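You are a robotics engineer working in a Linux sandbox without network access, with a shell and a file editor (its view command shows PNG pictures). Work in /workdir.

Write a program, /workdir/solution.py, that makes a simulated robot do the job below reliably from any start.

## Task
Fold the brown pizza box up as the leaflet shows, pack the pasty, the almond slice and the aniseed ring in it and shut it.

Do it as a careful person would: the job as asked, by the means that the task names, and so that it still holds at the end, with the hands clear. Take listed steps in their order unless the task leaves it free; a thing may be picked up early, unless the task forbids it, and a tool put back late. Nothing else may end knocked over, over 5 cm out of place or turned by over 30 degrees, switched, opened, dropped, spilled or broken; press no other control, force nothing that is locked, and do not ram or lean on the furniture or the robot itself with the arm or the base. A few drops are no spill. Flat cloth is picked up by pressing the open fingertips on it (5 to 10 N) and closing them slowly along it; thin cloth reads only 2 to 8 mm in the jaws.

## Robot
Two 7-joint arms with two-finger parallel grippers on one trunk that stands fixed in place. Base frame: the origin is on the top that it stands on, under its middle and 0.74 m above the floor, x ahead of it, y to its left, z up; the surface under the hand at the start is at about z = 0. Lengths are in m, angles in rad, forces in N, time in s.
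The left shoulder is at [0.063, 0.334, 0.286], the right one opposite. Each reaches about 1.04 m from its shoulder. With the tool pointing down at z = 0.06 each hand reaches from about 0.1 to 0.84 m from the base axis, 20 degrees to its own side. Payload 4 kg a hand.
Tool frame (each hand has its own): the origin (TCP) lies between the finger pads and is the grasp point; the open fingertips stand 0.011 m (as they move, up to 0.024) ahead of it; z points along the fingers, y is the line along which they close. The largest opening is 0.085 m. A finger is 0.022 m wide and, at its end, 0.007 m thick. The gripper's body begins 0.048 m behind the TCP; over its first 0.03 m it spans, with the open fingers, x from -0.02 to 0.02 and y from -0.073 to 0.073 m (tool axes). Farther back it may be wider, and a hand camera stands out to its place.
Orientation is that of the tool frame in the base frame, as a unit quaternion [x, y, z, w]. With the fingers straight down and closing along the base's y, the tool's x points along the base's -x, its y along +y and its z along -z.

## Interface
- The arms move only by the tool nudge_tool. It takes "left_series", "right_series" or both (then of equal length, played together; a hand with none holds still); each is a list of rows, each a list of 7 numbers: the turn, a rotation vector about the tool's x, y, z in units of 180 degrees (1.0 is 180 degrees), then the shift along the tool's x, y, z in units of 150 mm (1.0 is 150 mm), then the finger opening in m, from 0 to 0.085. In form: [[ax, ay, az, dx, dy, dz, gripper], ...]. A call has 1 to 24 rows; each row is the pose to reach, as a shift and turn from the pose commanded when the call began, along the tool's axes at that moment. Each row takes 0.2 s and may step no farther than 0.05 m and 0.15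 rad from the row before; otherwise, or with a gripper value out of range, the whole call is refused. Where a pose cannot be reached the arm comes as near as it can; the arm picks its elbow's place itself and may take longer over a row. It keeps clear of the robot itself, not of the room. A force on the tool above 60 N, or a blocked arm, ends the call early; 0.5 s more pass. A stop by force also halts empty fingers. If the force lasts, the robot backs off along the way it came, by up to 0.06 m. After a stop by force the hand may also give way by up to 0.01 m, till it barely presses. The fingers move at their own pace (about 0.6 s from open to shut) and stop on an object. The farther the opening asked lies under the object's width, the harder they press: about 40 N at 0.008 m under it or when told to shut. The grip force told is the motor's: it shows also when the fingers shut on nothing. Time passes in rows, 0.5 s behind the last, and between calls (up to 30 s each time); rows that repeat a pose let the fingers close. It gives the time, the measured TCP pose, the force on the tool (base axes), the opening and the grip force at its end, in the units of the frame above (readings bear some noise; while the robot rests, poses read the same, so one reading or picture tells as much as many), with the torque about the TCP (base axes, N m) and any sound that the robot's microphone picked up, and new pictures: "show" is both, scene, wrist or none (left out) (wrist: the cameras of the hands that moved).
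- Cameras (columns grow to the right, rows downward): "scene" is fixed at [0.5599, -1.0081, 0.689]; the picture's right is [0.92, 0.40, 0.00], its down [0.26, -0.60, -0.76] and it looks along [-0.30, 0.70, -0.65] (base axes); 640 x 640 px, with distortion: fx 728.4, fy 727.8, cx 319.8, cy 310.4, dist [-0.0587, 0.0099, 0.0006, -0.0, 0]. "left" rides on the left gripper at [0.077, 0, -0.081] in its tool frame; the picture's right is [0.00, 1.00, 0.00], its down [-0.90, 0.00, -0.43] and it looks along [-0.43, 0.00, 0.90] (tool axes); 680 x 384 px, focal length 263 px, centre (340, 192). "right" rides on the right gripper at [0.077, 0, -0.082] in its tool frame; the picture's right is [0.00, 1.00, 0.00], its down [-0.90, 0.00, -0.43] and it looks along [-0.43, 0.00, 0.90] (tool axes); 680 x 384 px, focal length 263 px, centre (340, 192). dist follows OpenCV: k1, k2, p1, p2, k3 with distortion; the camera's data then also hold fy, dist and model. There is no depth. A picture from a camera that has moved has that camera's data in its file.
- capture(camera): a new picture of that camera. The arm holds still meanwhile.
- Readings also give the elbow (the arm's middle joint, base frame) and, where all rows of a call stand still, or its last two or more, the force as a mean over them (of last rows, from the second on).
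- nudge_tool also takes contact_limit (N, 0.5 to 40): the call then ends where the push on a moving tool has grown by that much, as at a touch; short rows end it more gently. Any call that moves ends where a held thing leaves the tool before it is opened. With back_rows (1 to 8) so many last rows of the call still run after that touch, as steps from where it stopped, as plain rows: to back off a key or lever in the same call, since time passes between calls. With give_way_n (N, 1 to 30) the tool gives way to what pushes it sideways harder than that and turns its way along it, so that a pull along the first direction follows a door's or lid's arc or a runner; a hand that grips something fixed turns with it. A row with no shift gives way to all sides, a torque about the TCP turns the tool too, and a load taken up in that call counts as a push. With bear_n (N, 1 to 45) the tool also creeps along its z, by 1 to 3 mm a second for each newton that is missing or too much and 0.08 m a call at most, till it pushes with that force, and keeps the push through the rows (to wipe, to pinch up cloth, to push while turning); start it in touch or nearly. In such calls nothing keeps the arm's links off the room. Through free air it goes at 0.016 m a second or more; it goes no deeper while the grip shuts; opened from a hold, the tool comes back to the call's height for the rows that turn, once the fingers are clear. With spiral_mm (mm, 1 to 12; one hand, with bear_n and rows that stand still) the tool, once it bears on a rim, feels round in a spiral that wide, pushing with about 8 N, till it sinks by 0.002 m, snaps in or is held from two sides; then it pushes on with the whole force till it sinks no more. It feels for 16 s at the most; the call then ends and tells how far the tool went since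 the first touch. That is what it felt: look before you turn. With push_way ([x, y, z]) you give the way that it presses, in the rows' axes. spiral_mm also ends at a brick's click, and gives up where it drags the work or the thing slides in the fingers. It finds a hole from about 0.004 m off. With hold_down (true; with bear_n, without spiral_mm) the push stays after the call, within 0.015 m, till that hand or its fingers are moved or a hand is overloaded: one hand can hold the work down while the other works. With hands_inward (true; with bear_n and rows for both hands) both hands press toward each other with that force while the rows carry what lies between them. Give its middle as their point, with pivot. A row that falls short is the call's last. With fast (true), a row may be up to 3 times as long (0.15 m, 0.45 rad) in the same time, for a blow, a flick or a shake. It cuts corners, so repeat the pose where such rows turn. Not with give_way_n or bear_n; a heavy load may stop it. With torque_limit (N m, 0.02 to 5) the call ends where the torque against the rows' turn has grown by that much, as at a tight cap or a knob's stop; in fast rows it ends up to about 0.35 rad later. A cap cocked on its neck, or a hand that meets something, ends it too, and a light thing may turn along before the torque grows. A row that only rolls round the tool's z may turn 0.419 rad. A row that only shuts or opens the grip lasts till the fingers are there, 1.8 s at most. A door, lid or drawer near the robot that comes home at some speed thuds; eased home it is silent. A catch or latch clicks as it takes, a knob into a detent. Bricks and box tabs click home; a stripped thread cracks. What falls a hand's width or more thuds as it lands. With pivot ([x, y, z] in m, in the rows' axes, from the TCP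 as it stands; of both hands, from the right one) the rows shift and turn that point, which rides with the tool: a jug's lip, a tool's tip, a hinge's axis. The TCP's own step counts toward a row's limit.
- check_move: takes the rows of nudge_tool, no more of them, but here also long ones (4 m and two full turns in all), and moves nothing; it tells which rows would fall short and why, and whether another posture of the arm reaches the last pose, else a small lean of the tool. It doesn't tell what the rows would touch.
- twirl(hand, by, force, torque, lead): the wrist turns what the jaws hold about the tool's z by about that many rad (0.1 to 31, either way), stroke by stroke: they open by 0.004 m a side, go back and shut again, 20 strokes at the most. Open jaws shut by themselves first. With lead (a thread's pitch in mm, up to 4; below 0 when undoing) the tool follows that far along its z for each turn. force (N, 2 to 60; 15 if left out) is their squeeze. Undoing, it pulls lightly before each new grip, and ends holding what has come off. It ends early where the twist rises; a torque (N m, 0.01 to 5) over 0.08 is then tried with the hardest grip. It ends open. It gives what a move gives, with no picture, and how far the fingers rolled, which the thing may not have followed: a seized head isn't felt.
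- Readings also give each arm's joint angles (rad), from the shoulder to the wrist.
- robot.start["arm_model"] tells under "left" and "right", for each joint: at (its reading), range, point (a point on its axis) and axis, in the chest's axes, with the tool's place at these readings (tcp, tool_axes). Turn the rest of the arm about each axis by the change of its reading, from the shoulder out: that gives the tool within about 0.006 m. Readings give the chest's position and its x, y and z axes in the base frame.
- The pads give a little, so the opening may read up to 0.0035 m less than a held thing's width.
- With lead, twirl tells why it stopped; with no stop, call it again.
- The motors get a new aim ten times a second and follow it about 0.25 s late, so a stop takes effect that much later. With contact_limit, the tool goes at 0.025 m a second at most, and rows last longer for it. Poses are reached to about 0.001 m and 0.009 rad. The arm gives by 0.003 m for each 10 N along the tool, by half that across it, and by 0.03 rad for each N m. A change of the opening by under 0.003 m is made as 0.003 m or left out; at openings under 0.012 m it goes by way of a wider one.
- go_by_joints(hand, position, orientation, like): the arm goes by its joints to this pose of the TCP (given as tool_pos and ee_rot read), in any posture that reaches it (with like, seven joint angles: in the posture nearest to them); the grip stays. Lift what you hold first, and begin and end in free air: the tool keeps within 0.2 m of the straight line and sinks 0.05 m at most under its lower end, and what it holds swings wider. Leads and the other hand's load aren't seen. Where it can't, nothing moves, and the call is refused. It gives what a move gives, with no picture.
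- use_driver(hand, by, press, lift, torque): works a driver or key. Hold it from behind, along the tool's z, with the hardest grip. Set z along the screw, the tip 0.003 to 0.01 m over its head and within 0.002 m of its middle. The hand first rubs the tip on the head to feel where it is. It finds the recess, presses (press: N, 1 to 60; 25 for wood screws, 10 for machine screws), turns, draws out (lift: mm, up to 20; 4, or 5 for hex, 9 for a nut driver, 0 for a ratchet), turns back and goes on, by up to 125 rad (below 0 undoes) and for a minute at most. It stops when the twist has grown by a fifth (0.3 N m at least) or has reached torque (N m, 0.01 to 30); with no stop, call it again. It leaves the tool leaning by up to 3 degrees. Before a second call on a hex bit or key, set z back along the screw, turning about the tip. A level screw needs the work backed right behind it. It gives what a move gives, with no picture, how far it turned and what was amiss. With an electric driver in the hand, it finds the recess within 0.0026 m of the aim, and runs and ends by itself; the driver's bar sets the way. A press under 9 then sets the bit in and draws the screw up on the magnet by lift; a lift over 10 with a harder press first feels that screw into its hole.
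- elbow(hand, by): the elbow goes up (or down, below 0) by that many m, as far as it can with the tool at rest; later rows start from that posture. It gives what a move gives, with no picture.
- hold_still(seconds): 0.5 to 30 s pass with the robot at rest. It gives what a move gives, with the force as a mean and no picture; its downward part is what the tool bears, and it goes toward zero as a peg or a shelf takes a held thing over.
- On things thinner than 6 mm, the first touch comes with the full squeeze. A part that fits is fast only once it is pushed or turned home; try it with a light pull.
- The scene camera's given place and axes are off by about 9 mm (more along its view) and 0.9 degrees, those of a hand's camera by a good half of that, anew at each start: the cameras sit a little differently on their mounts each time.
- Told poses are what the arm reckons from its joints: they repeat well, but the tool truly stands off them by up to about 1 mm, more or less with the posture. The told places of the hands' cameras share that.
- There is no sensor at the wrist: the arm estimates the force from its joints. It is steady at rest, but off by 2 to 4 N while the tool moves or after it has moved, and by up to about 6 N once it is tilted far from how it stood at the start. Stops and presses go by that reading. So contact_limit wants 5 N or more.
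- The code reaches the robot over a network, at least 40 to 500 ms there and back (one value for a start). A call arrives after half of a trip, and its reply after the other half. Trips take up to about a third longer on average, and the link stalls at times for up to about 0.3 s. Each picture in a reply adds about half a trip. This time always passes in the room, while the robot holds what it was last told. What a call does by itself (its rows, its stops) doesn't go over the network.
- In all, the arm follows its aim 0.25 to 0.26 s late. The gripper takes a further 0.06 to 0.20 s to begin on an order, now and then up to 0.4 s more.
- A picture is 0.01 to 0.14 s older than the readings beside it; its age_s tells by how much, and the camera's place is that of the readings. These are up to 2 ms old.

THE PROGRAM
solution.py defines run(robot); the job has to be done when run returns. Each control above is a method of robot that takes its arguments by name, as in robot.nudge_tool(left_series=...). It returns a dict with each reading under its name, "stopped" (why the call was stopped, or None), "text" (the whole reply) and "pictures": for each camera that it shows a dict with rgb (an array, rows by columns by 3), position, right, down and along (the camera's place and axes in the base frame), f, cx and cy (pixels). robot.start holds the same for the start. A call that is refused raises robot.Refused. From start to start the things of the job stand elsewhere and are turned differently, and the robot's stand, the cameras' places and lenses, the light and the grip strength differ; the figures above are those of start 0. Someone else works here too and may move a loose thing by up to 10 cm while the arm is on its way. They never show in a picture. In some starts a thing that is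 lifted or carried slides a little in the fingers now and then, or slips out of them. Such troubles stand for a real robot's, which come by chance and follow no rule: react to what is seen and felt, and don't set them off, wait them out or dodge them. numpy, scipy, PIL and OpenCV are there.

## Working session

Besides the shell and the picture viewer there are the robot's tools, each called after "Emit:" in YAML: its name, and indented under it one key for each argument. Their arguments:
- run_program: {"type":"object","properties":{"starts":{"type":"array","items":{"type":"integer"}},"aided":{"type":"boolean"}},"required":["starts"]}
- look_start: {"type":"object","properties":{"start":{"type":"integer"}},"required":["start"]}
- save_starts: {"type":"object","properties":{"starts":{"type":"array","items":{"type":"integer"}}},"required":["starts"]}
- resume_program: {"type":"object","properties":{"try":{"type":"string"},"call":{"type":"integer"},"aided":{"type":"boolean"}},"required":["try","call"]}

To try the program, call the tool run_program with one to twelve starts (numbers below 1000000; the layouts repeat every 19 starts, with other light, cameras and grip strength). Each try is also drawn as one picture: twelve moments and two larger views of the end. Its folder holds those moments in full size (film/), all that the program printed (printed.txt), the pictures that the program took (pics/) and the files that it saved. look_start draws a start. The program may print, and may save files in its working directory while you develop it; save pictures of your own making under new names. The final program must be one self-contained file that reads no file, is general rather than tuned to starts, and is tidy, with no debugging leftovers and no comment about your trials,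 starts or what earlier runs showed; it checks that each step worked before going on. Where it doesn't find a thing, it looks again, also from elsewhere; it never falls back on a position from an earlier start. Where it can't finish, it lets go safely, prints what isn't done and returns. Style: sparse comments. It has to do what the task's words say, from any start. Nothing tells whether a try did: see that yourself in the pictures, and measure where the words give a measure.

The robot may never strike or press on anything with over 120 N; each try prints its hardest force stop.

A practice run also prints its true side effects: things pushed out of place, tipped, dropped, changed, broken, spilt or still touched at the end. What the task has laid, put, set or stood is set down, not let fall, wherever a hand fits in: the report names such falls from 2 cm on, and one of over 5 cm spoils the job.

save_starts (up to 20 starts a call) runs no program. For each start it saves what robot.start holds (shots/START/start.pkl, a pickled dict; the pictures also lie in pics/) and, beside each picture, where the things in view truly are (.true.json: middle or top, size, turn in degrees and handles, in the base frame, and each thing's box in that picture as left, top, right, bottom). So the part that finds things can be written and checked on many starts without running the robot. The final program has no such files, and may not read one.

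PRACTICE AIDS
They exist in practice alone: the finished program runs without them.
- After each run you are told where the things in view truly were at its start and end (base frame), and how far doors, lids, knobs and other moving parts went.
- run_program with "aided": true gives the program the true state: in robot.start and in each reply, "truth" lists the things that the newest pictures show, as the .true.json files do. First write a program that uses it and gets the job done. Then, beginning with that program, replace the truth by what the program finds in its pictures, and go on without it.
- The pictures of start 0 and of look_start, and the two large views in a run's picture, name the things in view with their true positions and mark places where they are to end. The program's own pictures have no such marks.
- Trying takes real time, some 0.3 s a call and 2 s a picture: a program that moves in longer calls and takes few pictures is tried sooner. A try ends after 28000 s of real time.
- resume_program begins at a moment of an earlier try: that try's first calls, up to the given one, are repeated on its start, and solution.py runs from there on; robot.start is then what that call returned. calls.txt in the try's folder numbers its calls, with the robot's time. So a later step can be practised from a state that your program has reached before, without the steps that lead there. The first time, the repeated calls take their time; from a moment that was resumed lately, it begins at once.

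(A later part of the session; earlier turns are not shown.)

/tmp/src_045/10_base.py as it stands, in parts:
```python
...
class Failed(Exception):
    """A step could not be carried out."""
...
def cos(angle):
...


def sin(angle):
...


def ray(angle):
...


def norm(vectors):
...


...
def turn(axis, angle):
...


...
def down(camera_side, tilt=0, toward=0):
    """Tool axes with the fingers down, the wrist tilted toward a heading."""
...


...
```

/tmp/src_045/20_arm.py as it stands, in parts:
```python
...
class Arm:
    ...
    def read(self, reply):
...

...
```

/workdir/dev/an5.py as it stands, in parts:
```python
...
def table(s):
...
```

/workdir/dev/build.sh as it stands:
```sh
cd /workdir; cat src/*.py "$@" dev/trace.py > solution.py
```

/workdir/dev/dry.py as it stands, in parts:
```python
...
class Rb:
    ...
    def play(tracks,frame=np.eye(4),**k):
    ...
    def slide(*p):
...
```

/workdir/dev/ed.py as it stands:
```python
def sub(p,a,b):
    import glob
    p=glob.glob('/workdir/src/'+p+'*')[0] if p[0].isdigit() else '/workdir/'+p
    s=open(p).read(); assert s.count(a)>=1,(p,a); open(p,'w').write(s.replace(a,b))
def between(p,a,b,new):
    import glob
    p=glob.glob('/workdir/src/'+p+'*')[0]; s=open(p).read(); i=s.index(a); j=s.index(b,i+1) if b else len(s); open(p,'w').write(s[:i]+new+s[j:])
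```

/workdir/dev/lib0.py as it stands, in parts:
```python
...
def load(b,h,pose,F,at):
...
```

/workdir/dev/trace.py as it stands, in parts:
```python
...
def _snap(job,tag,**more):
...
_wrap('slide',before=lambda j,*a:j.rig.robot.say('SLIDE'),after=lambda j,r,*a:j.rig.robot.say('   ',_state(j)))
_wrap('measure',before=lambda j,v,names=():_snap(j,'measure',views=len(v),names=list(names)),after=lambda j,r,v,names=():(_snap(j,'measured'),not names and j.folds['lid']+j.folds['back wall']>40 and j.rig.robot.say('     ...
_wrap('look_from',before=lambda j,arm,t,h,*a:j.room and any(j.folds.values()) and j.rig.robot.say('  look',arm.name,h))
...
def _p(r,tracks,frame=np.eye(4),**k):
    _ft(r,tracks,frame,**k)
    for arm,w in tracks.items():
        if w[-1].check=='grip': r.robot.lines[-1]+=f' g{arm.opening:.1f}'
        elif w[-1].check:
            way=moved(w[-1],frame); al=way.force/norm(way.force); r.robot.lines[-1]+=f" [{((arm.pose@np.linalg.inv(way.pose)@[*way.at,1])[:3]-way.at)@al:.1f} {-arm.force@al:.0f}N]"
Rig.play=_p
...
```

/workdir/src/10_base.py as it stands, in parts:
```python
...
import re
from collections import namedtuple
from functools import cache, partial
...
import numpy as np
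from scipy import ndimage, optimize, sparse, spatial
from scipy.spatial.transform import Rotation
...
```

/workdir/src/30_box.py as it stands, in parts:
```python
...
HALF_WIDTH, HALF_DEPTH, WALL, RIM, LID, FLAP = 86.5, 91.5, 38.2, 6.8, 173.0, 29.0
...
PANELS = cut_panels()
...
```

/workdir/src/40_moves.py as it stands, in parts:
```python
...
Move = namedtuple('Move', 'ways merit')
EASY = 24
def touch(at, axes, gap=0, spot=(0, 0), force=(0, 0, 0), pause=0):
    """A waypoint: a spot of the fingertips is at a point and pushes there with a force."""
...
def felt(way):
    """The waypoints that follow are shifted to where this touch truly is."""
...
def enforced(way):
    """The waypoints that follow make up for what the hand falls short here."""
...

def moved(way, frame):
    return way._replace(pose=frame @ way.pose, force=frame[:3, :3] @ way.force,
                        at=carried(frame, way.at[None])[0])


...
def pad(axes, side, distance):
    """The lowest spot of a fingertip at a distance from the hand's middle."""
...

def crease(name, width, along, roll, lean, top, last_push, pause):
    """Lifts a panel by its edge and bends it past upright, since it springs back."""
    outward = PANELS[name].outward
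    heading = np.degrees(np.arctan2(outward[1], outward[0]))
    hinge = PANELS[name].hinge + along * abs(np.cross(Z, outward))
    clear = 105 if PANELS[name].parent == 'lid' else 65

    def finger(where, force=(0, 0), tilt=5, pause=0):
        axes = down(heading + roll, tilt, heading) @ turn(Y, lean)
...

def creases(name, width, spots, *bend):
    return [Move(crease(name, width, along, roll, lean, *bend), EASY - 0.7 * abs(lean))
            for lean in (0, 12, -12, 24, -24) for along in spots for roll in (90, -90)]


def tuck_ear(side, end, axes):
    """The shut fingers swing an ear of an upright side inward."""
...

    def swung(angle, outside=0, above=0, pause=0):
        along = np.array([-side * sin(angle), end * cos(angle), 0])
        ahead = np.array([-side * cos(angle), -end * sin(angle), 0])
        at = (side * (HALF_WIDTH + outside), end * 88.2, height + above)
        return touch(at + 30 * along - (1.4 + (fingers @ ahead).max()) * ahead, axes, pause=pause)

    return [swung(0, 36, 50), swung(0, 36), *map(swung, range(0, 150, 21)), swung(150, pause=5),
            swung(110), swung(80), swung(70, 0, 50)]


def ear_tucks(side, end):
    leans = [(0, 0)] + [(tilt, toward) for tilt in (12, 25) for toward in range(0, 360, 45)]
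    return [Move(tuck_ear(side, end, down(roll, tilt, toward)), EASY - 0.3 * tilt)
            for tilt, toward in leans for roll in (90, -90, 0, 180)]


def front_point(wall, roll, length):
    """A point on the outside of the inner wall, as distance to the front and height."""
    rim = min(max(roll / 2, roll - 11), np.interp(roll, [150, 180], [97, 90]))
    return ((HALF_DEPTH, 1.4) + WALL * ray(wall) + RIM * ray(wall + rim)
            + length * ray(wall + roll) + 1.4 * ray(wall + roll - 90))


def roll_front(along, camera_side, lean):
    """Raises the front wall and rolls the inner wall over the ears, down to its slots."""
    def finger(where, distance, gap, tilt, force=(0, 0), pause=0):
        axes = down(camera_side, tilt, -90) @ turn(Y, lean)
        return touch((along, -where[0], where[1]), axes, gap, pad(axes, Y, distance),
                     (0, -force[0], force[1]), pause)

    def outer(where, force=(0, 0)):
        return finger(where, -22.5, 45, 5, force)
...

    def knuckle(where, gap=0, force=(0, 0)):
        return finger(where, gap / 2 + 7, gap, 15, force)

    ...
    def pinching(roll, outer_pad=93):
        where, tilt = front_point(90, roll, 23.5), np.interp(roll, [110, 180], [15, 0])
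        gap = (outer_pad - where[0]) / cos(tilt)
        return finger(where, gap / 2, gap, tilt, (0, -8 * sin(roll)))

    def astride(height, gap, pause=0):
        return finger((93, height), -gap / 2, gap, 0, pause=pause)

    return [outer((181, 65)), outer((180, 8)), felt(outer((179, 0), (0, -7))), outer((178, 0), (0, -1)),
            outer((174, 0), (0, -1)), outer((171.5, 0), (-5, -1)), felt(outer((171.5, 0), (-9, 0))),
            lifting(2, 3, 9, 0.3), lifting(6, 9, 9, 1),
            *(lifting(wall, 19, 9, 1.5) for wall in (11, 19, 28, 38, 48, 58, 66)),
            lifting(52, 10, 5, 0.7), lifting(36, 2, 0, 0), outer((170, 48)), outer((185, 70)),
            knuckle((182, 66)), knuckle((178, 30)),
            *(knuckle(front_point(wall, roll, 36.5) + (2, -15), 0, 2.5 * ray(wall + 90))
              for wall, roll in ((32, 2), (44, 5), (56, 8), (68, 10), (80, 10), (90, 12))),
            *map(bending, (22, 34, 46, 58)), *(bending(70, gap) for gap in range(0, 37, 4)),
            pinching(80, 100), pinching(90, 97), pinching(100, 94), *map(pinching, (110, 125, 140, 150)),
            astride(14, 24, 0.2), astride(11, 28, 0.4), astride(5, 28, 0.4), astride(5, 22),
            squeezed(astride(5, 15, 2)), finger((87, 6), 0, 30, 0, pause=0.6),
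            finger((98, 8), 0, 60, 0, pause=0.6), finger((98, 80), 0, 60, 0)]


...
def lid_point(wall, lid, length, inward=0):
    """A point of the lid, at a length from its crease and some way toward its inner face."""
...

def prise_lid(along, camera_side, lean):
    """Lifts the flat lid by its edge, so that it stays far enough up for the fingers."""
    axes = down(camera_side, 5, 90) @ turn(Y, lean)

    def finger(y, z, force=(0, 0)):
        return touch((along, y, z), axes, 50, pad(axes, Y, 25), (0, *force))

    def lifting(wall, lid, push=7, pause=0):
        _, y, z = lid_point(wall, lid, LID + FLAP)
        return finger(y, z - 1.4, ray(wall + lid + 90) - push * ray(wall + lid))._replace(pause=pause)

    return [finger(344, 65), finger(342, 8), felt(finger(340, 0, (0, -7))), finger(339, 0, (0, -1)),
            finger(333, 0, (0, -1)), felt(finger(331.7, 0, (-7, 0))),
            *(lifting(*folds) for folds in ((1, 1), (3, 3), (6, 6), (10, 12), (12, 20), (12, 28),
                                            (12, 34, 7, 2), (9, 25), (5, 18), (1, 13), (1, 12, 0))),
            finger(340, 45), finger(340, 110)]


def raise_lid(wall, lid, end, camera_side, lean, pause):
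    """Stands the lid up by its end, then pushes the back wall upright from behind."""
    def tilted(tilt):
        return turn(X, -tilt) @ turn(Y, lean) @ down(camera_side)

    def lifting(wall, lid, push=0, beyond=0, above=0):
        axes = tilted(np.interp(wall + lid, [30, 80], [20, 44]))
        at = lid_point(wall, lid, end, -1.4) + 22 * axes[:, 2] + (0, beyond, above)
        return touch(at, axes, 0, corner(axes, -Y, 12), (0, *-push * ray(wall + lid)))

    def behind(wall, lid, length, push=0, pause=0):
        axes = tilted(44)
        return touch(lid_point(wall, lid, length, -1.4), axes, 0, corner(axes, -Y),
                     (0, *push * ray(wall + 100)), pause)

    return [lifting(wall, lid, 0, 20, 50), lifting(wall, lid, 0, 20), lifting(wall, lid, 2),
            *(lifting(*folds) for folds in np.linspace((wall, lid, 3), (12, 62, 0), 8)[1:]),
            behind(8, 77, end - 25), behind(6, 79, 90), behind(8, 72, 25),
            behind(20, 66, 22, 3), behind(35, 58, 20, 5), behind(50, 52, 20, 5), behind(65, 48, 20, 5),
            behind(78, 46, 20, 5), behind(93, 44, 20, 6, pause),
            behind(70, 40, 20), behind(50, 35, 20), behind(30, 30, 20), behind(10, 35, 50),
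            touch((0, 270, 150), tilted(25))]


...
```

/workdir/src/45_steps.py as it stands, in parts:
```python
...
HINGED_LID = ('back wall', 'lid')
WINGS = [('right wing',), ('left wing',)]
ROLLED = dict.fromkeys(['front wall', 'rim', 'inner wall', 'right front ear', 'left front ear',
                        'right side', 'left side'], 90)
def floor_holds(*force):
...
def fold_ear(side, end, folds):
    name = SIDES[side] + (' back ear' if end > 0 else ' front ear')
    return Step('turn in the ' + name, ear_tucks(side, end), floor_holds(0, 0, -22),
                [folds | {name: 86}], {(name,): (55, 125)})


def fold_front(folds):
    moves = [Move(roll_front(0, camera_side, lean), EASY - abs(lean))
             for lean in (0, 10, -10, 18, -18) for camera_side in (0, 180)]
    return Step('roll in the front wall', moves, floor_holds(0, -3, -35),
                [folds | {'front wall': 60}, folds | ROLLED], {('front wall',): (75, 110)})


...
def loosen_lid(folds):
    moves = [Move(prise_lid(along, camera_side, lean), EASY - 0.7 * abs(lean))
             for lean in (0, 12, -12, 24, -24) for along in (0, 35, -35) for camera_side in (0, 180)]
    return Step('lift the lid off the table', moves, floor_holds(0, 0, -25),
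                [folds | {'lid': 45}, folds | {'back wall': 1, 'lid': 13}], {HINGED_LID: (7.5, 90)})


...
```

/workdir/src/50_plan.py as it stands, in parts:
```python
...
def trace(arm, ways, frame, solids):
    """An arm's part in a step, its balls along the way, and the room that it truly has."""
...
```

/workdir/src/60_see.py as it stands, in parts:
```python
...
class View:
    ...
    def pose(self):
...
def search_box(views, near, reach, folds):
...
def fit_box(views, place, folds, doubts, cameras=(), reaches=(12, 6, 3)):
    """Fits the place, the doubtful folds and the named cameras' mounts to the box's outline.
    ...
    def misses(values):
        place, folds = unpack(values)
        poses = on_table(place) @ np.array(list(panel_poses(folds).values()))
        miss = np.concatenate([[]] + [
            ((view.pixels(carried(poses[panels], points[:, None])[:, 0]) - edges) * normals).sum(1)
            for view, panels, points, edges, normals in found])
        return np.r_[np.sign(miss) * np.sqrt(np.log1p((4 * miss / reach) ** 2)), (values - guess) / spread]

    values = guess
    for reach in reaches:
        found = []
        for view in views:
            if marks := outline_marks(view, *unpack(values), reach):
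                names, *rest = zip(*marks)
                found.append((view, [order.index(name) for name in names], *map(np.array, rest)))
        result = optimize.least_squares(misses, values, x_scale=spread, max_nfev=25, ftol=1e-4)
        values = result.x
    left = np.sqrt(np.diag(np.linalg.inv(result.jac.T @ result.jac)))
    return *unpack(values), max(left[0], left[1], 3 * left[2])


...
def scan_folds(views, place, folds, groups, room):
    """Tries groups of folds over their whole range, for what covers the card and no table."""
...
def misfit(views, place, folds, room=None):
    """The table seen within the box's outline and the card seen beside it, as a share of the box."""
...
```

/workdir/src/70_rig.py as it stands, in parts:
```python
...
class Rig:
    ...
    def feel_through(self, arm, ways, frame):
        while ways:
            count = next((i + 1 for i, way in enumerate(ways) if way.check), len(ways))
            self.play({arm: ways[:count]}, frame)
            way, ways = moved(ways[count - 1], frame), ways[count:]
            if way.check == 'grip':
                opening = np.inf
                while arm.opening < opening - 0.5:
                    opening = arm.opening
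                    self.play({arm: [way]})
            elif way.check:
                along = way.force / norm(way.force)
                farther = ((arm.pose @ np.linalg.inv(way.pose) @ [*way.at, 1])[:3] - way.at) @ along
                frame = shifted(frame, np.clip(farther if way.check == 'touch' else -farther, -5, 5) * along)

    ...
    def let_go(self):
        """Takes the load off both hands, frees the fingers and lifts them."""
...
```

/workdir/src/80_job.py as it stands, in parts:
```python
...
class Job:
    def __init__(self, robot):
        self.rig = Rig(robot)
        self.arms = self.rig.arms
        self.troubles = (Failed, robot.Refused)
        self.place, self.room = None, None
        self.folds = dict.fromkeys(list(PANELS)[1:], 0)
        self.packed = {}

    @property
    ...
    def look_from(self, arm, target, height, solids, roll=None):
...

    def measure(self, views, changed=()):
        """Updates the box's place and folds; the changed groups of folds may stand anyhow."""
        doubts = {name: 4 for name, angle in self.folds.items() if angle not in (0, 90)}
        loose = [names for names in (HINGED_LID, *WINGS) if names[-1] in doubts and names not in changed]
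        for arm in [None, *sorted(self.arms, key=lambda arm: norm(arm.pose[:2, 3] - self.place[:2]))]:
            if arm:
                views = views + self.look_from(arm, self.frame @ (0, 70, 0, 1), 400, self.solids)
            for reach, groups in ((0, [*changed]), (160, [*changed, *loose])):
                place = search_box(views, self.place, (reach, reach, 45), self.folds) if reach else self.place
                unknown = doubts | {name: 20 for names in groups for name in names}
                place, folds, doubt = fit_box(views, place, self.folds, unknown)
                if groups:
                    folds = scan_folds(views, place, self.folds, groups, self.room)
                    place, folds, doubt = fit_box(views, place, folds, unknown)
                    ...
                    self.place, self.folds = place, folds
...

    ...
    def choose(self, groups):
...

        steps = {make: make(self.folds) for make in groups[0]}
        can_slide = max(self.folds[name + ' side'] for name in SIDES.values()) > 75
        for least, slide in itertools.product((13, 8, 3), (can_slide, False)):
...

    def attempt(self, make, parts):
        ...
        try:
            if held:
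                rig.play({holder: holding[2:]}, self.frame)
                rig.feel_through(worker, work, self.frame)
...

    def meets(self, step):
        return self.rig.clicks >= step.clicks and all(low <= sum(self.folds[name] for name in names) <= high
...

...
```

Emit:
resume_program:
  try: "047_start9"
  call: 96
  aided: true

```text
start 9: the program ran to its end; ended at 270 s after 30 calls; force stops 0; side effects: bake box is still touched; bake box left back ear is still touched; picture: runs/049_start9/film.png
truly, at the start (base frame, m): brown pizza box middle [0.176, -0.214, 0.002], turned 34.0 degrees; pasty middle [0.452, -0.436, 0.023], turned 148.0 degrees; brown pizza box inside top [0.175, -0.213, 0.003], turned 34.0 degrees; almond slice middle [0.408, -0.507, 0.023], turned 148.0 degrees; aniseed ring middle [0.362, -0.579, 0.022], turned 148.0 degrees; brown pizza box leaflet middle [0.482, -0.092, 0.133], turned -45.0 degrees; baking board middle [0.408, -0.507, 0.006], turned 148.0 degrees; brown pizza box inner wall middle [0.262, -0.343, 0.002], turned to 0.0 degrees (shut 90.0, open 0.0); brown pizza box wall top middle [0.25, -0.325, 0.002], turned to 0.0 degrees (shut 90.0, open 0.0); brown pizza box right side middle [0.263, -0.155, 0.002], turned to 0.0 degrees (shut 90.0, open 0.0); brown pizza box right front ear middle [0.325, -0.248, 0.002], turned to 0.0 degrees (shut 90.0, open 0.0); brown pizza box front wall middle [0.237, -0.306, 0.002], turned to -0.0 degrees (shut 90.0, open 0.0); brown pizza box right back ear middle [0.202, -0.064, 0.002], turned to 0.0 degrees (shut 90.0, open 0.0)
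truly, at the end (base frame, m): brown pizza box middle [0.21, -0.147, 0.004], turned 30.0 degrees; pasty middle [0.452, -0.436, 0.023], turned 148.0 degrees; almond slice middle [0.408, -0.507, 0.023], turned 148.0 degrees; aniseed ring middle [0.362, -0.579, 0.022], turned 148.0 degrees; brown pizza box left back ear middle [0.1, -0.092, 0.022], turned to 45.7 degrees (shut 90.0, open 0.0); brown pizza box front wall middle [0.265, -0.243, 0.002], turned to 1.9 degrees (shut 90.0, open 0.0); brown pizza box back wall middle [0.155, -0.051, 0.004], turned to -7.6 degrees (shut 90.0, open 0.0); brown pizza box wall top middle [0.276, -0.263, 0.002], turned to -0.0 degrees (shut 90.0, open 0.0); brown pizza box left side middle [0.138, -0.189, 0.022], turned to 99.9 degrees (shut 90.0, open 0.0); brown pizza box right side middle [0.286, -0.104, 0.023], turned to 87.6 degrees (shut 90.0, open 0.0); brown pizza box inner wall middle [0.287, -0.282, 0.002], turned to -0.0 degrees (shut 90.0, open 0.0); brown pizza box left front ear middle [0.178, -0.289, 0.022], turned to -39.1 degrees (shut 90.0, open 0.0); brown pizza box left lid wing middle [0.017, -0.006, 0.002], turned to 0.1 degrees (shut 90.0, open 0.0); brown pizza box right front ear middle [0.352, -0.189, 0.019], turned to -39.3 degrees (shut 90.0, open 0.0); brown pizza box lid middle [0.102, 0.04, 0.002], turned to 6.3 degrees (shut 90.0, open 0.0); brown pizza box right back ear middle [0.222, -0.037, 0.025], turned to 86.0 degrees (shut 90.0, open 0.0)
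truly, parts that move: brown pizza box inner wall turns from 90 (shut) to 0 (open) degrees: 0 at the start, 0 to 0 on the way, -0 at the end; brown pizza box wall top turns from 90 (shut) to 0 (open) degrees: 0 at the start, 0 to 0 on the way, -0 at the end; brown pizza box right side turns from 90 (shut) to 0 (open) degrees: 0 at the start, 0 to 158.4 on the way, 87.6 at the end; brown pizza box right front ear turns from 90 (shut) to 0 (open) degrees: 0 at the start, -71.8 to 0 on the way, -39.3 at the end; brown pizza box front wall turns from 90 (shut) to 0 (open) degrees: -0 at the start, -0 to 1.9 on the way, 1.9 at the end; brown pizza box right back ear turns from 90 (shut) to 0 (open) degrees: 0 at the start, -71.8 to 148.2 on the way, 86 at the end; brown pizza box right lid wing turns from 90 (shut) to 0 (open) degrees: 0 at the start, 0 to 0 on the way, 0 at the end; brown pizza box left front ear turns from 90 (shut) to 0 (open) degrees: 0 at the start, -71.7 to 0.1 on the way, -39.1 at the end
```

```bash
cd /workdir; cut -c1-200 runs/049_start9/trace.txt; ls runs/049_start9/pics | tail -13; python - <<'E'
import cv2,glob,numpy as np
F=sorted(glob.glob('/workdir/runs/049_start9/pics/*left.png'))[-10:-1]
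ims=[cv2.resize(cv2.imread(f)[150:384,200:480],None,fx=1.4,fy=1.4) for f in F[1:7]]
cv2.imwrite('/tmp/o.png',np.vstack([np.hstack(ims[:3]),np.hstack(ims[3:])]))
E
```

```text
#96 0s RESUME
#96 0s STEP turn in the left back ear l:at[-136.  118.] tilt12@-90 cam-90 r:at[ -0. -50.] tilt38@-90 cam-90
#106 258s [-135.9  118.2   62.3] [0. 0. 0.] box[ 0.4  0.  -0.2] [-135.9  118.    62.2] F [-0.6 -0.4  2.3] g0.0/30 lbe=-39 ls=93
#108 259s [-135.9  118.2   12.3] [0. 0. 0.] box[ 0.4  0.  -0.2] [-135.9  118.4   11.9] F [-1.3  1.   0.9] g0.0/30 lbe=-39 ls=93
#110 261s [-99.9 118.2  12.3] [0. 0. 0.] box[ 0.4  0.  -0.2] [-99.6 118.3  12.4] F [-2.   0.8 -0.8] g0.0/30 lbe=-2 ls=93
#112 262s [-92.9 122.8  12.3] [0. 0. 0.] box[ 0.4  0.  -0.2] [-93.3 122.9  11.7] F [-2.6 -0.6  0. ] g0.0/30 lbe=12 ls=93
#114 263s [-82.  124.5  12.3] [0. 0. 0.] box[ 0.3 -0.2 -0.2] [-82.3 124.9  12.3] F [-2.8  1.  -0.2] g0.0/29 lbe=31 ls=95
#116 265s [-69.3 120.6  12.3] [0. 0. 0.] box[ 3.2 -2.2 -2. ] [-73.4 123.9  13.1] F [-8.6  6.1  2.2] g0.0/30 lbe=33 ls=99
#118 266s [-58.6 109.8  12.3] [0. 0. 0.] box[ 6.9 -6.5 -3.9] [-63.2 120.9  13.6] F [-6.5 17.9  7.6] g0.0/29 lbe=36 ls=100
#120 267s [-52.4  99.7  12.3] [0. 0. 0.] box[ 8.4 -9.7 -4.7] [-58.5 116.6  14.3] F [-11.2  27.   12.6] g0.0/30 lbe=40 ls=101
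#122 269s [-49.7  87.8  12.3] [0. 0. 0.] box[ 10.4 -15.9  -4.6] [-55.4 109.1  14.7] F [-10.6  35.1  13.6] g0.0/29 lbe=44 ls=100
#123 269s   EXC in attempt Done()
140_left.png
142_left.json
142_left.png
144_left.json
144_left.png
147_left.json
147_left.png
148_left.json
148_left.png
149_right.json
149_right.png
150_scene.json
150_scene.png
```

View /tmp/o.png

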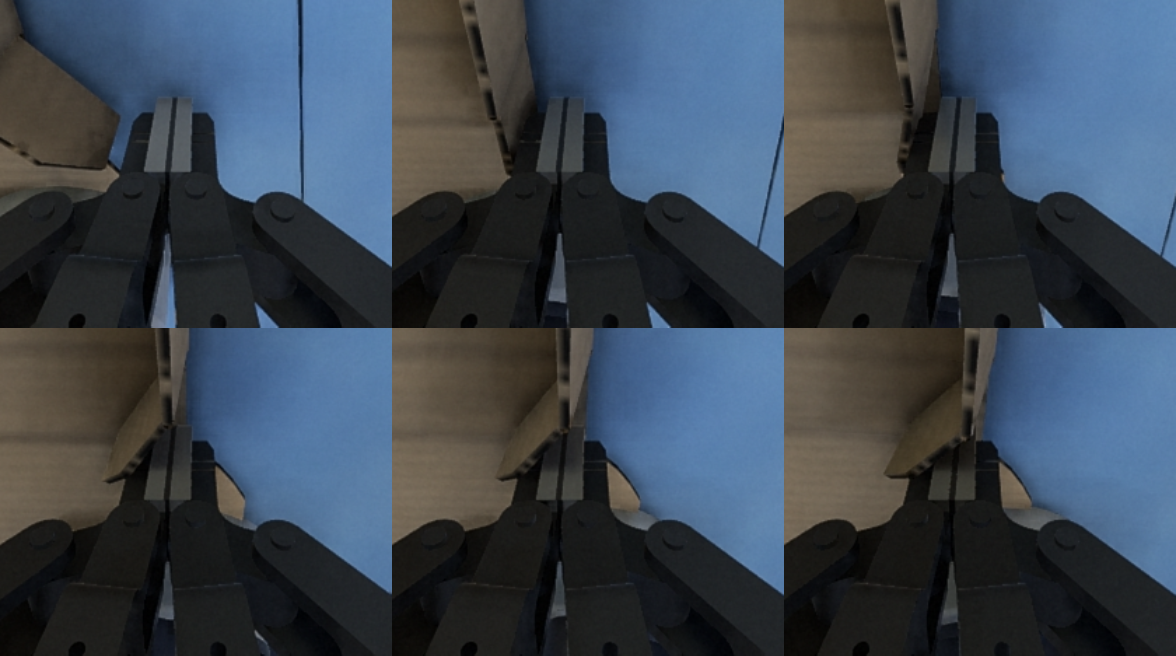

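```bash
cd /workdir; python dev/lg.py 047_start9 250 260 q | cut -c1-260; python - <<'E'
import pickle,numpy as np
log,snaps=pickle.load(open('/workdir/runs/047_start9/log.pkl','rb'))
for l in log:
    if 250<=l['n']<=262: print(l['n'],l['call'],{k:round(t['now']) for k,t in l['truth'].items() if k in('back wall','lid','flap','left back ear','left side')})
l=[l for l in log if l['n']==258][0]; print(l['text'][:400]); print(len(l['kw']['left_series']))
E
```

```text
#250 596 go_by  l0:[  0.1 362.1  76.2] F[-0.  -0.2 -1. ] g0/29[1.13, 0.46, -0.0, 2.34, 1.64, -0.1, 0.21] r0:[  0.1 -48.  101.6] F[ 1.8 -0.2  1.5] g0/28[-0.82, 0.4, -0.0, 2.28, -0.29, 0.77, -0.38] 
#254 600 nudge  l0:[  1.4 361.6  76.2] F[-0.1 -0.5 -0.9] g0/30[1.13, 0.46, -0.0, 2.34, 1.64, -0.1, 0.21] r4:[ -0.8 -47.7  35. ] F[ 0.6 -1.1  2.5] g0/27[-0.84, 0.6, -0.04, 2.33, -0.36, 0.52, -0.28] 
#257 602 nudge  l0:[  1.4 361.6  76.2] F[-0.1 -0.2 -1.1] g0/30[1.13, 0.46, -0.0, 2.34, 1.64, -0.1, 0.21] r4:[ -0.  -47.7  28.7] F[-0.6 -0.3 24.4] g0/29[-0.84, 0.62, -0.05, 2.34, -0.37, 0.49, -0.27] 
#258 608 nudge  l24:[  1.7 173.8 185.9] F[-1.6  0.  -2.8] g0/30[1.48, 0.46, 0.37, 2.07, 1.16, -0.34, 0.52] r0:[  0.3 -55.1  29.3] F[-0.3 -1.4  2.3] g0/29[-0.84, 0.61, -0.04, 2.34, -0.37, 0.48, -0.27] stopped in row 22 (right hand): the force on the tool passed
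#259 609 nudge  l1:[  2.  173.8 185.2] F[-1.   0.8 -1.6] g0/30[1.48, 0.47, 0.38, 2.08, 1.16, -0.35, 0.53] r1:[  0.5 -55.1  29.3] F[-0.2 -1.2  2.1] g0/29[-0.84, 0.61, -0.04, 2.34, -0.37, 0.48, -0.27] 
#260 610 nudge  l0:[  1.9 173.7 185.1] F[-1.2  0.8 -1.4] g0/30[1.48, 0.47, 0.38, 2.08, 1.16, -0.35, 0.53] r3:[  0.2 -55.3  99.7] F[ 1. -0.  1.] g0/28[-0.79, 0.39, 0.03, 2.29, -0.29, 0.74, -0.37] 
250 go_by_joints {'flap': 1, 'left side': 89, 'lid': 8}
251 capture {'flap': 1, 'left side': 89, 'lid': 8}
252 capture {'flap': 1, 'left side': 89, 'lid': 8}
253 capture {'flap': 1, 'left side': 89, 'lid': 8}
254 nudge_tool {'flap': 1, 'left side': 89, 'lid': 8, 'back wall': 0}
255 capture {'flap': 1, 'left side': 89, 'lid': 8, 'back wall': 0}
256 capture {'flap': 1, 'left side': 89, 'lid': 8, 'back wall': 0}
257 nudge_tool {'flap': 1, 'left side': 89, 'lid': 8, 'back wall': 0}
258 nudge_tool {'left side': 89, 'flap': 61, 'lid': 27, 'back wall': 0}
259 nudge_tool {'left side': 89, 'flap': 61, 'lid': 27, 'back wall': 0}
260 nudge_tool {'left side': 89, 'flap': 61, 'lid': 27}
261 capture {'left side': 89, 'flap': 61, 'lid': 27}
262 capture {'left side': 89, 'flap': 61, 'lid': 27}
t: 607.9
left_tool_pos: [0.2247, -0.2245, 0.1859]
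left_ee_rot: [-0.068, 0.925, -0.372, 0.028]
left_ft_force: [-1.6, -0.2, -2.8]
left_moment: [-0.07, -0.32, 0.42]
left_finger_gap: 0.0
left_finger_force: 29.5
left_joint angles: [1.477, 0.464, 0.374, 2.073, 1.161, -0.344, 0.525]
left_elbow: [0.0841, 0.1409, 0.661]
right_tool_pos: [0.2564, -0.4512, 0.0293]
right_ee_rot: [0.746, -0.648, -0.117, -0.106]
24
```

```bash
cd /workdir
python - <<'E'
import pickle,glob,re,numpy as np
for d in sorted(glob.glob('runs/04[57]_start*')):
    log,snaps=pickle.load(open(d+'/log.pkl','rb')); L={l['n']:l for l in log}
    T=open(d+'/trace.txt').read().split('\n')
    for i,t in enumerate(T):
        if 'turn in' in t and 'STEP' in t:
            n=int(t[1:].split()[0]); h={'l':'left','r':'right'}[t.split('ear ')[1][0]]
            l=next(l for l in log if l['n']>n and len(l['kw'].get(h+'_series',[]))==24)
            name=t.split('turn in the ')[1].split(' ear')[0]+' ear'
            print(d[5:],name[:10],t.split('] ')[1][:22],round(np.linalg.norm(l[h+'_ft_force'])),[round(l['truth'][k]['now']) for k in (name,name.split()[0]+' side') if k in l['truth']],T[i+1].split('] ')[-1][:30])
E
```

```text
045_start0 right back tilt12@-45 cam-91 r:at 2 [144, 87] rbe=88(83)
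045_start0 left back  tilt25@-135 cam-87 l:a 3 [152, 86] lbe=90(88)
045_start0 right fron tilt0@-180 cam-90 r:at 1 [146, 87] rfe=88(84)
045_start0 left front tilt0@-180 cam-90 l:at 3 [146, 87] lfe=88(84)
045_start11 right back tilt12@-45 cam1 r:at[  3 [146, 86] rbe=91(85)
045_start11 left back  tilt12@180 cam0 r:at[  0 [145, 87] lbe=95(84)
045_start11 right fron tilt12@-0 cam0 l:at[-2 2 [144, 86] rfe=100(83) rbe=92(85)
045_start11 left front tilt25@-45 cam3 l:at[- 2 [148, 89] rfe=99(83) rbe=94(85) lfe=99(8
045_start2 right back tilt0@-180 cam-90 r:at 5 [146, 88] rbe=92(85)
045_start2 left front tilt0@-180 cam-90 l:at 2 [146, 88] lfe=88(85)
045_start2 left back  tilt25@-0 cam0 r:at[ - 2 [148, 89] lfe=94(85) lbe=78(86)
045_start2 right fron tilt0@-180 cam-90 l:at 3 [145, 89] rfe=89(84) lfe=93(85) lbe=78(8
045_start4 right back tilt0@-180 cam180 r:at 2 [144, 90] rbe=86(84)
045_start4 left back  tilt25@-0 cam-90 r:at[ 1 [148, 90] lbe=90(86)
045_start4 right fron tilt0@-180 cam180 l:at 2 [144, 89] rfe=91(84)
045_start4 left front tilt0@-180 cam180 l:at 2 [148, 89] rfe=92(84) lfe=86
047_start10 right back tilt0@-180 cam90 r:at[ 1 [146, 88] rbe=119(84)
047_start10 left back  tilt0@-180 cam90 r:at[ 2 [146, 88] rbe=120(84) lbe=93(85)
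047_start10 right fron tilt25@-90 cam-90 l:at 2 [143, 86] rfe=63(83) rbe=120(84) lbe=98(
047_start10 left front tilt25@-0 cam0 l:at[-1 2 [149, 87] rfe=63(83) rbe=124(84) lfe=88(
047_start11 right back tilt12@-45 cam1 r:at[  3 [149, 87] rbe=93(86)
047_start11 left back  tilt25@-135 cam-87 l:a 2 [151, 86] lbe=89(87)
047_start11 right fron tilt12@180 cam-90 l:at 2 [142, 90] rfe=74(82)
047_start11 left front tilt0@-180 cam-90 l:at 3 [147, 87] rfe=68(82) lfe=95(85)
047_start16 right back tilt0@-180 cam-90 r:at 2 [147, 88] rbe=86
047_start16 left back  tilt25@45 cam-87 r:at[ 1 [146, 89] lbe=88(85)
047_start16 right fron tilt12@-135 cam91 l:at 2 [148, 88] rfe=91(86)
047_start16 left front tilt25@-45 cam87 l:at[ 2 [147, 90] lfe=90(86)
047_start17 right back tilt25@-45 cam-93 r:at 2 [152, 88] rbe=63(88)
047_start17 left back  tilt25@-135 cam-87 l:a 1 [148, 86] rfe=-46(-38) rbe=73(88) lbe=81
047_start17 right fron tilt0@-180 cam-90 r:at 5 [145, 88] rfe=88(84)
047_start17 left front tilt25@-0 cam0 r:at[-2 2 [146, 89] rfe=93(84) lfe=92(85)
047_start2 right back tilt0@-180 cam-90 r:at 4 [145, 88] rbe=96(84)
047_start2 left front tilt0@-180 cam-90 l:at 2 [146, 88] lfe=88(85)
047_start2 left back  tilt25@-0 cam0 r:at[ 1 2 [148, 89] rbe=92(84) lbe=80(86)
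047_start2 right fron tilt0@-180 cam-90 l:at 3 [144, 88] rfe=87(83) rbe=91(84)
047_start9 right back tilt0@-180 cam-90 r:at 3 [148, 88] rbe=90(86)
047_start9 left back  tilt12@-90 cam-90 r:at 35 [42, 101] lbe=76(11)
047_start9 right fron tilt0@-180 cam-90 l:at 3 [146, 89] rfe=84 lbe=75(11)
047_start9 left front tilt25@-0 cam0 r:at[-1 1 [167, 84] lfe=103(97) lbe=74(11)
```

```bash
cd /workdir; cp -r src /tmp/src_049; cat > /tmp/e.py <<'E'
exec(open('/workdir/dev/ed.py').read())
sub('40','''def moved(way, frame):''','''def unhindered(way):
    """The move has failed if anything holds the hand back here."""
    return way._replace(check='free')


def moved(way, frame):''')
between('40','def crease(name','def creases(','''def edge_finger(name, gap, along, roll, lean):
    """Makes the waypoints of an open finger's pad from its distance to a crease and its height."""
    outward = PANELS[name].outward
    heading = np.degrees(np.arctan2(outward[1], outward[0]))
    hinge = PANELS[name].hinge + along * abs(np.cross(Z, outward))

    def finger(where, force=(0, 0), tilt=5, pause=0):
        axes = down(heading + roll, tilt, heading) @ turn(Y, lean)
        return touch(hinge + where[0] * outward + where[1] * Z, axes, gap, pad(axes, outward, gap / 2),
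                     force[0] * outward + force[1] * Z, pause)

    return finger


def lift_edge(finger, width, push, top, clear=65):
    """Lifts a flat panel by pressing on its edge, so that it stays off the table."""
    def lifting(angle, pause=0):
        force = -push * ray(angle) + min(210, 16 * angle) / width * ray(angle + 90)
        return finger(width * ray(angle) + (0, 0.3), force, pause=pause)

    return [finger((width + 10, clear)), finger((width + 8, 8)), felt(finger((width + 7, 0), (0, -7))),
            finger((width + 6, 0), (0, -1)), finger((width + 1, 0), (0, -1)), finger((width, 0), (-7, -1)),
            *[felt(finger((width, 0), (-push, 0)))] * 2,
            *(lifting(top * part) for part in (0.08, 0.2, 0.35, 0.5, 0.67, 0.83)), lifting(top, 1)]


def crease(name, width, along, roll, lean, top, last_push, pause):
    """Lifts a panel and bends it past upright, since it springs back."""
    finger = edge_finger(name, 60, along, roll, lean)
    clear = 105 if PANELS[name].parent == 'lid' else 65

    def pushing(angle):
        return finger((width * cos(angle) + 1.4 * sin(angle), max(0.5, width * (sin(angle) - 0.25))),
                      (-7.5, 0))

    def bending(angle, push, pause=0):
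        return finger((width - 8) * ray(angle) + 1.4 * ray(angle - 90) + (0, 1.4),
                      push * ray(angle + 90), 0, pause)

    return [*lift_edge(finger, width, 15, 50, clear),
            finger((width, 21)), finger((width + 9, 10)), finger((width + 7, 0.5)),
            *map(pushing, (15, 30, 44, 56, 70, 85)),
            *(bending(angle, 8.5) for angle in range(95, top - 10, 13)),
            bending(top - 6, (8.5 + last_push) / 2), enforced(bending(top, last_push)),
            bending(top, last_push, pause), bending(top - 15, 4), bending(min(110, top - 20), 2),
            finger((20, 28), tilt=0), finger((20, clear), tilt=0)]


''')
between('40','    def swung(angle, outside','def front_point','''    def swung(angle, outside=0, above=0, pause=0):
        along = np.array([-side * sin(angle), end * cos(angle), 0])
        ahead = np.array([-side * cos(angle), -end * sin(angle), 0])
        leading = special.softmax(fingers @ ahead / 2) @ fingers
        at = (side * (HALF_WIDTH + outside), end * 88.2, height + above) + (33 - leading @ along) * along
        return touch(at - (1.4 + (fingers @ ahead).max()) * ahead, axes, pause=pause)

    return [swung(0, 36, 50), swung(0, 36), *map(swung, range(0, 150, 21)), unhindered(swung(150)),
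            swung(150, pause=4.5), swung(110), swung(80), swung(70, 0, 50)]


def ear_tucks(side, end):
    """An ear that is pushed at its top digs in below, so the wrist had better not lead."""
    leans = [(0, 0)] + [(tilt, toward) for tilt in (12, 25) for toward in range(0, 360, 45)]
    return [Move(tuck_ear(side, end, down(roll, tilt, toward)),
                 EASY - 0.25 * tilt - 9 * (tilt * ray(toward) @ (2 * side, end) < 0))
            for tilt, toward in leans for roll in (90, -90, 0, 180)]


''')
between('40','def roll_front(','    def knuckle(','''def raise_front(roll, lean):
    """Creases the rim a little, to get a pad behind the edge, and by that pushes the front wall up."""
    finger, width = edge_finger('rim', 45, 0, roll, lean), RIM + 35

    def pushing(wall, rim, pause=0):
        x, z = WALL * ray(wall) + width * ray(wall + rim)
        return finger((x - WALL, max(0.5, z - 10)), (-4, 0), pause=pause)

    return [*lift_edge(finger, width, 15, 48),
            finger((width, 22)), finger((width + 9, 10)), finger((width + 7, 0.5)),
            *(pushing(*folds) for folds in ((0, 14), (3, 24), (6, 35), (11, 44), (22, 46), (34, 46),
                                            (46, 44), (58, 42), (68, 40, 1))),
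            finger((10, 50)), finger((35, 45)), finger((55, 70))]


def roll_front(camera_side, lean):
    """Stands the front wall up and rolls the inner wall over the ears, down to its slots."""
    def finger(where, distance, gap, tilt, force=(0, 0), pause=0):
        axes = down(camera_side, tilt, -90) @ turn(Y, lean)
        return touch((0, -where[0], where[1]), axes, gap, pad(axes, Y, distance),
                     (0, -force[0], force[1]), pause)

''')
between('40','    return [outer((181, 65))','            pinching(80, 100)','''    return [knuckle((182, 66)), knuckle((178, 30)),
            *(knuckle(front_point(wall, roll, 36.5) + (2, -15), 0, (-3, 0))
              for wall, roll in ((32, 15), (42, 22), (54, 28))),
            *(knuckle(front_point(wall, 32, 22), 0, 3 * ray(wall + 110)) for wall in (68, 80, 90)),
            *map(bending, (46, 58)), *(bending(70, gap) for gap in range(0, 37, 4)),
''')
between('40','def prise_lid(','def raise_lid(','''def prise_lid(along, roll, lean):
    """Lifts the flat lid by its edge, so that it stays far enough up for the fingers."""
    finger, width = edge_finger('lid', 50, along, roll, lean), LID + FLAP
    return [*lift_edge(finger, width, 10, 42),
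            *(finger(width * ray(angle), -push * ray(angle)) for angle, push in ((34, 9), (26, 7), (18, 5))),
            finger((width + 8, 55)), finger((width + 8, 110))]


''')
sub('40','''        at = lid_point(wall, lid, end, -1.4) + 22 * axes[:, 2] + (0, beyond, above)
''','''        under = np.interp(wall + lid, [20, 55], [22, 38]) * axes[:, 2]
        at = lid_point(wall, lid, end, -1.4) + under + (0, beyond, above)
''')
sub('40','behind(8, 77, end - 25)','behind(8, 77, end - 42)')
sub('10','sparse, spatial','sparse, spatial, special')
sub('45','''    moves = [Move(roll_front(0, camera_side, lean), EASY - abs(lean))
             for lean in (0, 10, -10, 18, -18) for camera_side in (0, 180)]''','''    moves = [Move(raise_front(roll, lean) + roll_front(roll - 90, lean), EASY - abs(lean))
             for lean in (0, 10, -10, 18, -18) for roll in (90, -90)]''')
sub('45','''    moves = [Move(prise_lid(along, camera_side, lean), EASY - 0.7 * abs(lean))
             for lean in (0, 12, -12, 24, -24) for along in (0, 35, -35) for camera_side in (0, 180)]''','''    moves = [Move(prise_lid(along, roll, lean), EASY - 0.7 * abs(lean))
             for lean in (0, 12, -12, 24, -24) for along in (0, 35, -35) for roll in (90, -90)]''')
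sub('45','''floor_holds(0, 0, -25),
                [folds | {'lid': 45}, folds | {'back wall': 1, 'lid': 13}], {HINGED_LID: (7.5, 90)})''','''floor_holds(0, 3, -30),
                [folds | {'lid': 45}, folds | {'back wall': 1, 'lid': 15}], {HINGED_LID: (9, 90)})''')
sub('45',"[folds | {name: 86}], {(name,): (55, 125)})","[folds | {name: 86}], {(name,): (55, 180)})")
sub('70','''            elif way.check:
''','''            elif way.check == 'free':
                if norm(arm.force) > 14:
                    raise Failed('the card has jammed')
            elif way.check:
''')
sub('dev/trace.py',"        elif w[-1].check:\n","        elif w[-1].check=='free': r.robot.lines[-1]+=f' f{norm(arm.force):.0f}'\n        elif w[-1].check:\n")
E
python /tmp/e.py; cat dev/dry.py; cat dev/mall.py dev/mr.py
```

```text
exec(open('/workdir/dev/an5.py').read().split("if __name__")[0])
class Rb:
    class Refused(Exception): pass
def dry(s,run=None):
    r=Rb(); r.start=pickle.load(open(f'/workdir/shots/{s}/start.pkl','rb')); job=Job(r); _,job.place,job.room=setup(s); rig=job.rig; out=[f'{s} {job.place}']
    R=sorted(glob.glob(f'/workdir/rooms/{s}.pkl'))
    if R: job.room=Room(pickle.load(open(R[0],'rb')),job.room.board,job.room.leaflet)
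    def setj(a,j): a.joints=j; a.pose=a.aim=a.links(j)[2]
    for a in job.arms: setj(a,a.rest)
    def play(tracks,frame=np.eye(4),**k):
        for a,ways in tracks.items(): setj(a,a.follow(a.joints,[frame@w.pose for w in ways])[-1]); a.gap=a.opening=ways[-1].gap
    rig.play=play; rig.swing=setj; rig.views=lambda *a:[]; rig.feel_through=lambda a,w,f:play({a:w},f); job.measure=lambda *a:None; rig.grip_gently=lambda *a:None
    at,sl=job.attempt,job.slide
    def attempt(make,parts):
        st=make(job.folds); rig.clicks=max(rig.clicks,st.clicks); job.meets=lambda s:True; at(make,parts); out.append(''.join(w[0] for w in st.name.split()[-3:])+parts[0].arm.name[0].upper()+(str(LEAST[0]) if LEAST[0]<13 else '')); return True
    job.confirm=lambda a:None
    def slide(*p):
        job.measure=lambda *a:out.append(f'->{job.place}'); sl(*p); job.measure=lambda *a:None
    job.attempt,job.slide=attempt,slide; t0=time.time(); d=T(s)
    try:
        job.fold(FOLDING)
        for food in FOODS:
            p=pl(d[food.name]); globals()['search_food']=lambda *a:p; job.carry(food,{f:pl(d[f.name]) for f in FOODS if f not in job.packed}); job.packed[food]=np.r_[food.slot,0]; out.append(food.name[:3])
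        job.fold(SHUTTING)
    except Failed as e: out.append('FAIL '+str(e))
    print(*out,f'{time.time()-t0:.0f}s',flush=True); return job
LEAST=[0]; _ps=plan_step
def plan_step(*a): LEAST[0]=a[-1]; return _ps(*a)
if __name__=='__main__':
    for s in map(int,sys.argv[1:]): dry(s)
# misfit of recorded estimates and of the truth for all measures of a run
exec(open('/workdir/dev/v0.py').read())
for run in sys.argv[1:]:
    log,snaps,rv=runlog(run); o=[]
    for s,e in zip(snaps,snaps[1:]):
        if s['tag']!='measure' or e['tag']!='measured': continue
        place,folds,M,room=unsnap(e); views=rv(s['pics']-s['views'],e['pics'],M)
        tf=folds|{k:t['now'] for k,t in e['true'][1].items() if k in folds}
        o.append(f"#{e['n']} {1e3*misfit(views,place,folds):.0f}/{1e3*misfit(views,place,folds,room):.0f}({1e3*misfit(views,place,tf,room):.0f})")
    print(run,*o)
# re-run a measure offline with all the pictures taken in it: mr.py RUN N [extra pics]
exec(open('/workdir/dev/v0.py').read())
log,snaps,rv=runlog(sys.argv[1]); i=[i for i,s in enumerate(snaps) if s['tag']=='measure' and s['n']>=int(sys.argv[2])][0]; s=snaps[i]
place0,folds0,M,room=unsnap(s); changed=[tuple(n) for n in s['names']]
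end=snaps[i+1]['pics'] if i+1<len(snaps) else 10**6
allv=rv(s['pics']-s['views'],end,M)
doubts = {name: 4 for name, angle in folds0.items() if angle not in (0, 90)}
for n in range(s['views'],len(allv)+1):
    views=allv[:n]
    unknown = doubts | {name: 20 for names in changed for name in names}
    place, folds, doubt = fit_box(views, place0, folds0, unknown)
    if changed:
        folds = scan_folds(views, place, folds0, changed, room)
        place, folds, doubt = fit_box(views, place, folds, unknown)
    print(n,place,{k:round(v) for k,v in folds.items() if v},f'doubt {doubt:.2f} misfit {misfit(views,place,folds):.4f} {misfit(views,place,folds,room):.4f}',[round(misfit([v],place,folds,room),3) for v in views])
print('true',s['true'][0],{k:t['now'] for k,t in s['true'][1].items() if abs(t.get('now',0))>1})
out=[]
for v in views:
    im=draw(v,place,folds,1); c=box_cover(v,place,folds)
    im[v.blue&ndimage.binary_erosion(c,iterations=4)]=(255,0,255); im[v.card_on_table(room)&~ndimage.binary_dilation(c,iterations=4)]=(0,0,255)
    out.append(cv2.resize(im,(384,384)) if v.camera=='scene' else im)
    if v.camera=='scene': out[-1]=np.pad(out[-1],((0,0),(0,296),(0,0)))
if len(out)%2: out.append(out[0]*0)
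cv2.imwrite('/tmp/o.png',np.vstack([np.hstack(out[i:i+2]) for i in range(0,len(out),2)]))
```

```bash
cd /workdir; cat > /tmp/e.py <<'E'
exec(open('/workdir/dev/ed.py').read())
between('80','    def measure(','    def slide(','''    def measure(self, views, changed=(), guesses=()):
        """Updates the box's place and folds; the changed groups of folds may stand anyhow."""
        everything = [*changed, *(names for names in SPRINGY if names not in changed)]
        for arm in [None, *sorted(self.arms, key=lambda arm: norm(arm.pose[:2, 3] - self.place[:2]))]:
            if arm:
                views = views + self.look_from(arm, self.frame @ (0, 70, 0, 1), 400, self.solids)
            for (reach, groups), guess in itertools.product(((0, changed), (160, everything)), guesses or [self.folds]):
                place = search_box(views, self.place, (reach, reach, 45), guess) if reach else self.place
                if found := match_box(views, place, guess, groups, self.room):
                    self.place, self.folds = found
                    return
        raise Failed('the box is not in sight')

    def confirm(self, arm):
        views, pressed = self.rig.views(arm.name, 'scene'), self.folds | dict.fromkeys(HINGED_LID, 1)
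        if all(misfit(views, self.place, folds, self.room) > 0.03 for folds in (self.folds, pressed)):
            raise Failed('the box has moved')

''')
sub('80','''        steps = {make: make(self.folds) for make in groups[0]}
''','''        def wary(step):
            return step._replace(moves=[move._replace(merit=max(4, move.merit - 6 * self.failures[step.name, number]))
                                        for number, move in enumerate(step.moves)])

        steps = {make: wary(make(self.folds)) for make in groups[0]}
''')
between('80','        try:\n            if held:','    def meets(','''        self.failures[step.name, parts[0].number] += 1
        guesses, self.folds = [step.stages[-1], self.folds], step.stages[-1]
        try:
            if held:
                rig.play({holder: holding[2:]}, self.frame)
                rig.feel_through(worker, work, self.frame)
                rig.play({holder: holding[::-1]}, self.frame)
            else:
                rig.play(tracks, self.frame)
        except self.troubles:
            rig.let_go()
            guesses.reverse()
        self.measure(rig.views(), step.wanted, guesses)
        if not self.meets(step):
            raise Failed('could not ' + step.name)
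        self.failures.clear()

''')
sub('80','''        self.packed = {}
''','''        self.packed, self.failures = {}, Counter()
''')
sub('10','import namedtuple','import Counter, namedtuple')
sub('45',"ROLLED = dict","SPRINGY = [HINGED_LID, ('flap',), *WINGS]\nROLLED = dict")
sub('60','''        result = optimize.least_squares(misses, values, x_scale=spread, max_nfev=25, ftol=1e-4)
''','''        result = optimize.least_squares(misses, values, x_scale=spread, max_nfev=25, ftol=1e-4)
''')
sub('60','''        return np.r_[np.sign(miss) * np.sqrt(np.log1p((4 * miss / reach) ** 2)), (values - guess) / spread]
''','''        return np.r_[np.sign(miss) * np.sqrt(np.log1p((4 * miss / reach) ** 2)), (values - guess) / spread,
                     min(0, folds.get('back wall', 0))]
''')
open('/workdir/src/60_see.py','a').write('''def match_box(views, place, guess, groups, room):
    """The place and folds, from a guess of them, that account for the pictures, or None."""
    def fitted(place, folds):
        doubts = {name: 4 for name, angle in folds.items() if angle not in (0, 90)}
        doubts |= {name: 20 for names in groups for name in names}
        hidden = [name for name, angle in folds.items() if 'ear' in name and angle > 45]
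        return fit_box(views, place, folds, {name: doubts[name] for name in doubts if name not in hidden})

    place, folds, doubt = fitted(place, guess)
    if groups:
        place, folds, doubt = fitted(place, scan_folds(views, place, guess, groups, room))
    return (place, folds) if doubt < 0.6 and misfit(views, place, folds, room) < 0.015 else None


''')
sub('dev/trace.py',"before=lambda j,v,names=():_snap(j,'measure',views=len(v),names=list(names)),after=lambda j,r,v,names=():","before=lambda j,v,names=(),g=():_snap(j,'measure',views=len(v),names=list(names),guesses=list(g)),after=lambda j,r,v,names=(),g=():")
E
python /tmp/e.py; tail -c 1100 src/60_see.py | head -12; OMP_NUM_THREADS=1 timeout 570 sh -c 'python dev/dry.py 17 9 & python dev/dry.py 18 16; wait'
```

```text
vered = box_cover(view, place, folds)
        right += view.brown[covered].sum()
        wrong += view.blue[ndimage.binary_erosion(covered, iterations=4)].sum()
        if room:
            wrong += view.card_on_table(room)[~ndimage.binary_dilation(covered, iterations=4)].sum()
    return wrong / right if right else np.inf


def match_box(views, place, guess, groups, room):
    """The place and folds, from a guess of them, that account for the pictures, or None."""
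    def fitted(place, folds):
        doubts = {name: 4 for name, angle in folds.items() if angle not in (0, 90)}
18 [ 278. -421.   44.] trsL tlsR rbeL rfeR lfeR ->[ 308. -481.  116.] lbeR ->[ 233. -301.  200.] tfwL tthL ottR tbwR tlbR trwR tlwR itfR tbwR8 pas ->[ 308. -556.  104.] alm ani ->[ 293. -346.   80.] itbL tlsR 106s
17 [  60. -160.   -5.] trsL ->[150. -70.   1.] tlsL rbeL rfeR lfeL ->[225. 275. -47.] lbeL tfwR tthR ottL tbwL tlbL trwL tlwL itfL tbwL3 pas alm ani ->[315. 380. -83.] itbR tlsL 139s
16 [ 189. -168.   20.] tlsL ->[ 219. -183.   38.] trsR rbeL lbeL rfeL ->[ 174. -183.   86.] lfeR tfwR tthL ottR ->[-141.  -63.   44.] ->[-141.  132.  110.] ->[-96. 177. 128.] tbwL tlbL trwL tlwR ->[-51. 162. 104.] itfL tbwL8 ->[159.  -3.  14.] ->[ 219. -303.    8.] pas alm ani ->[ 249. -228.  -34.] itbR tlsL 212s
9 [ 176. -214.   34.] trsL3 ->[ 161. -154.   28.] tlsL rbeL lbeL rfeR ->[131.  86.  16.] ->[ 41. 146.  76.] lfeR tfwR tthR ottL tbwL tlbL tlwL itfL ->[ -4. 146. 100.] trwL ->[-124.  146.   82.] ->[-229.  191.   46.] FAIL the arms find no free way 347s
```

```bash
cd /workdir; sh dev/build.sh; rm -rf /tmp/bg; mkdir /tmp/bg; (OMP_NUM_THREADS=1 nohup python dev/dry.py 0 1 2 3 4 5 6 7 8 10 11 12 13 14 15 > /tmp/bg/dry.txt 2>&1 &)
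```

```text
(no output)
```

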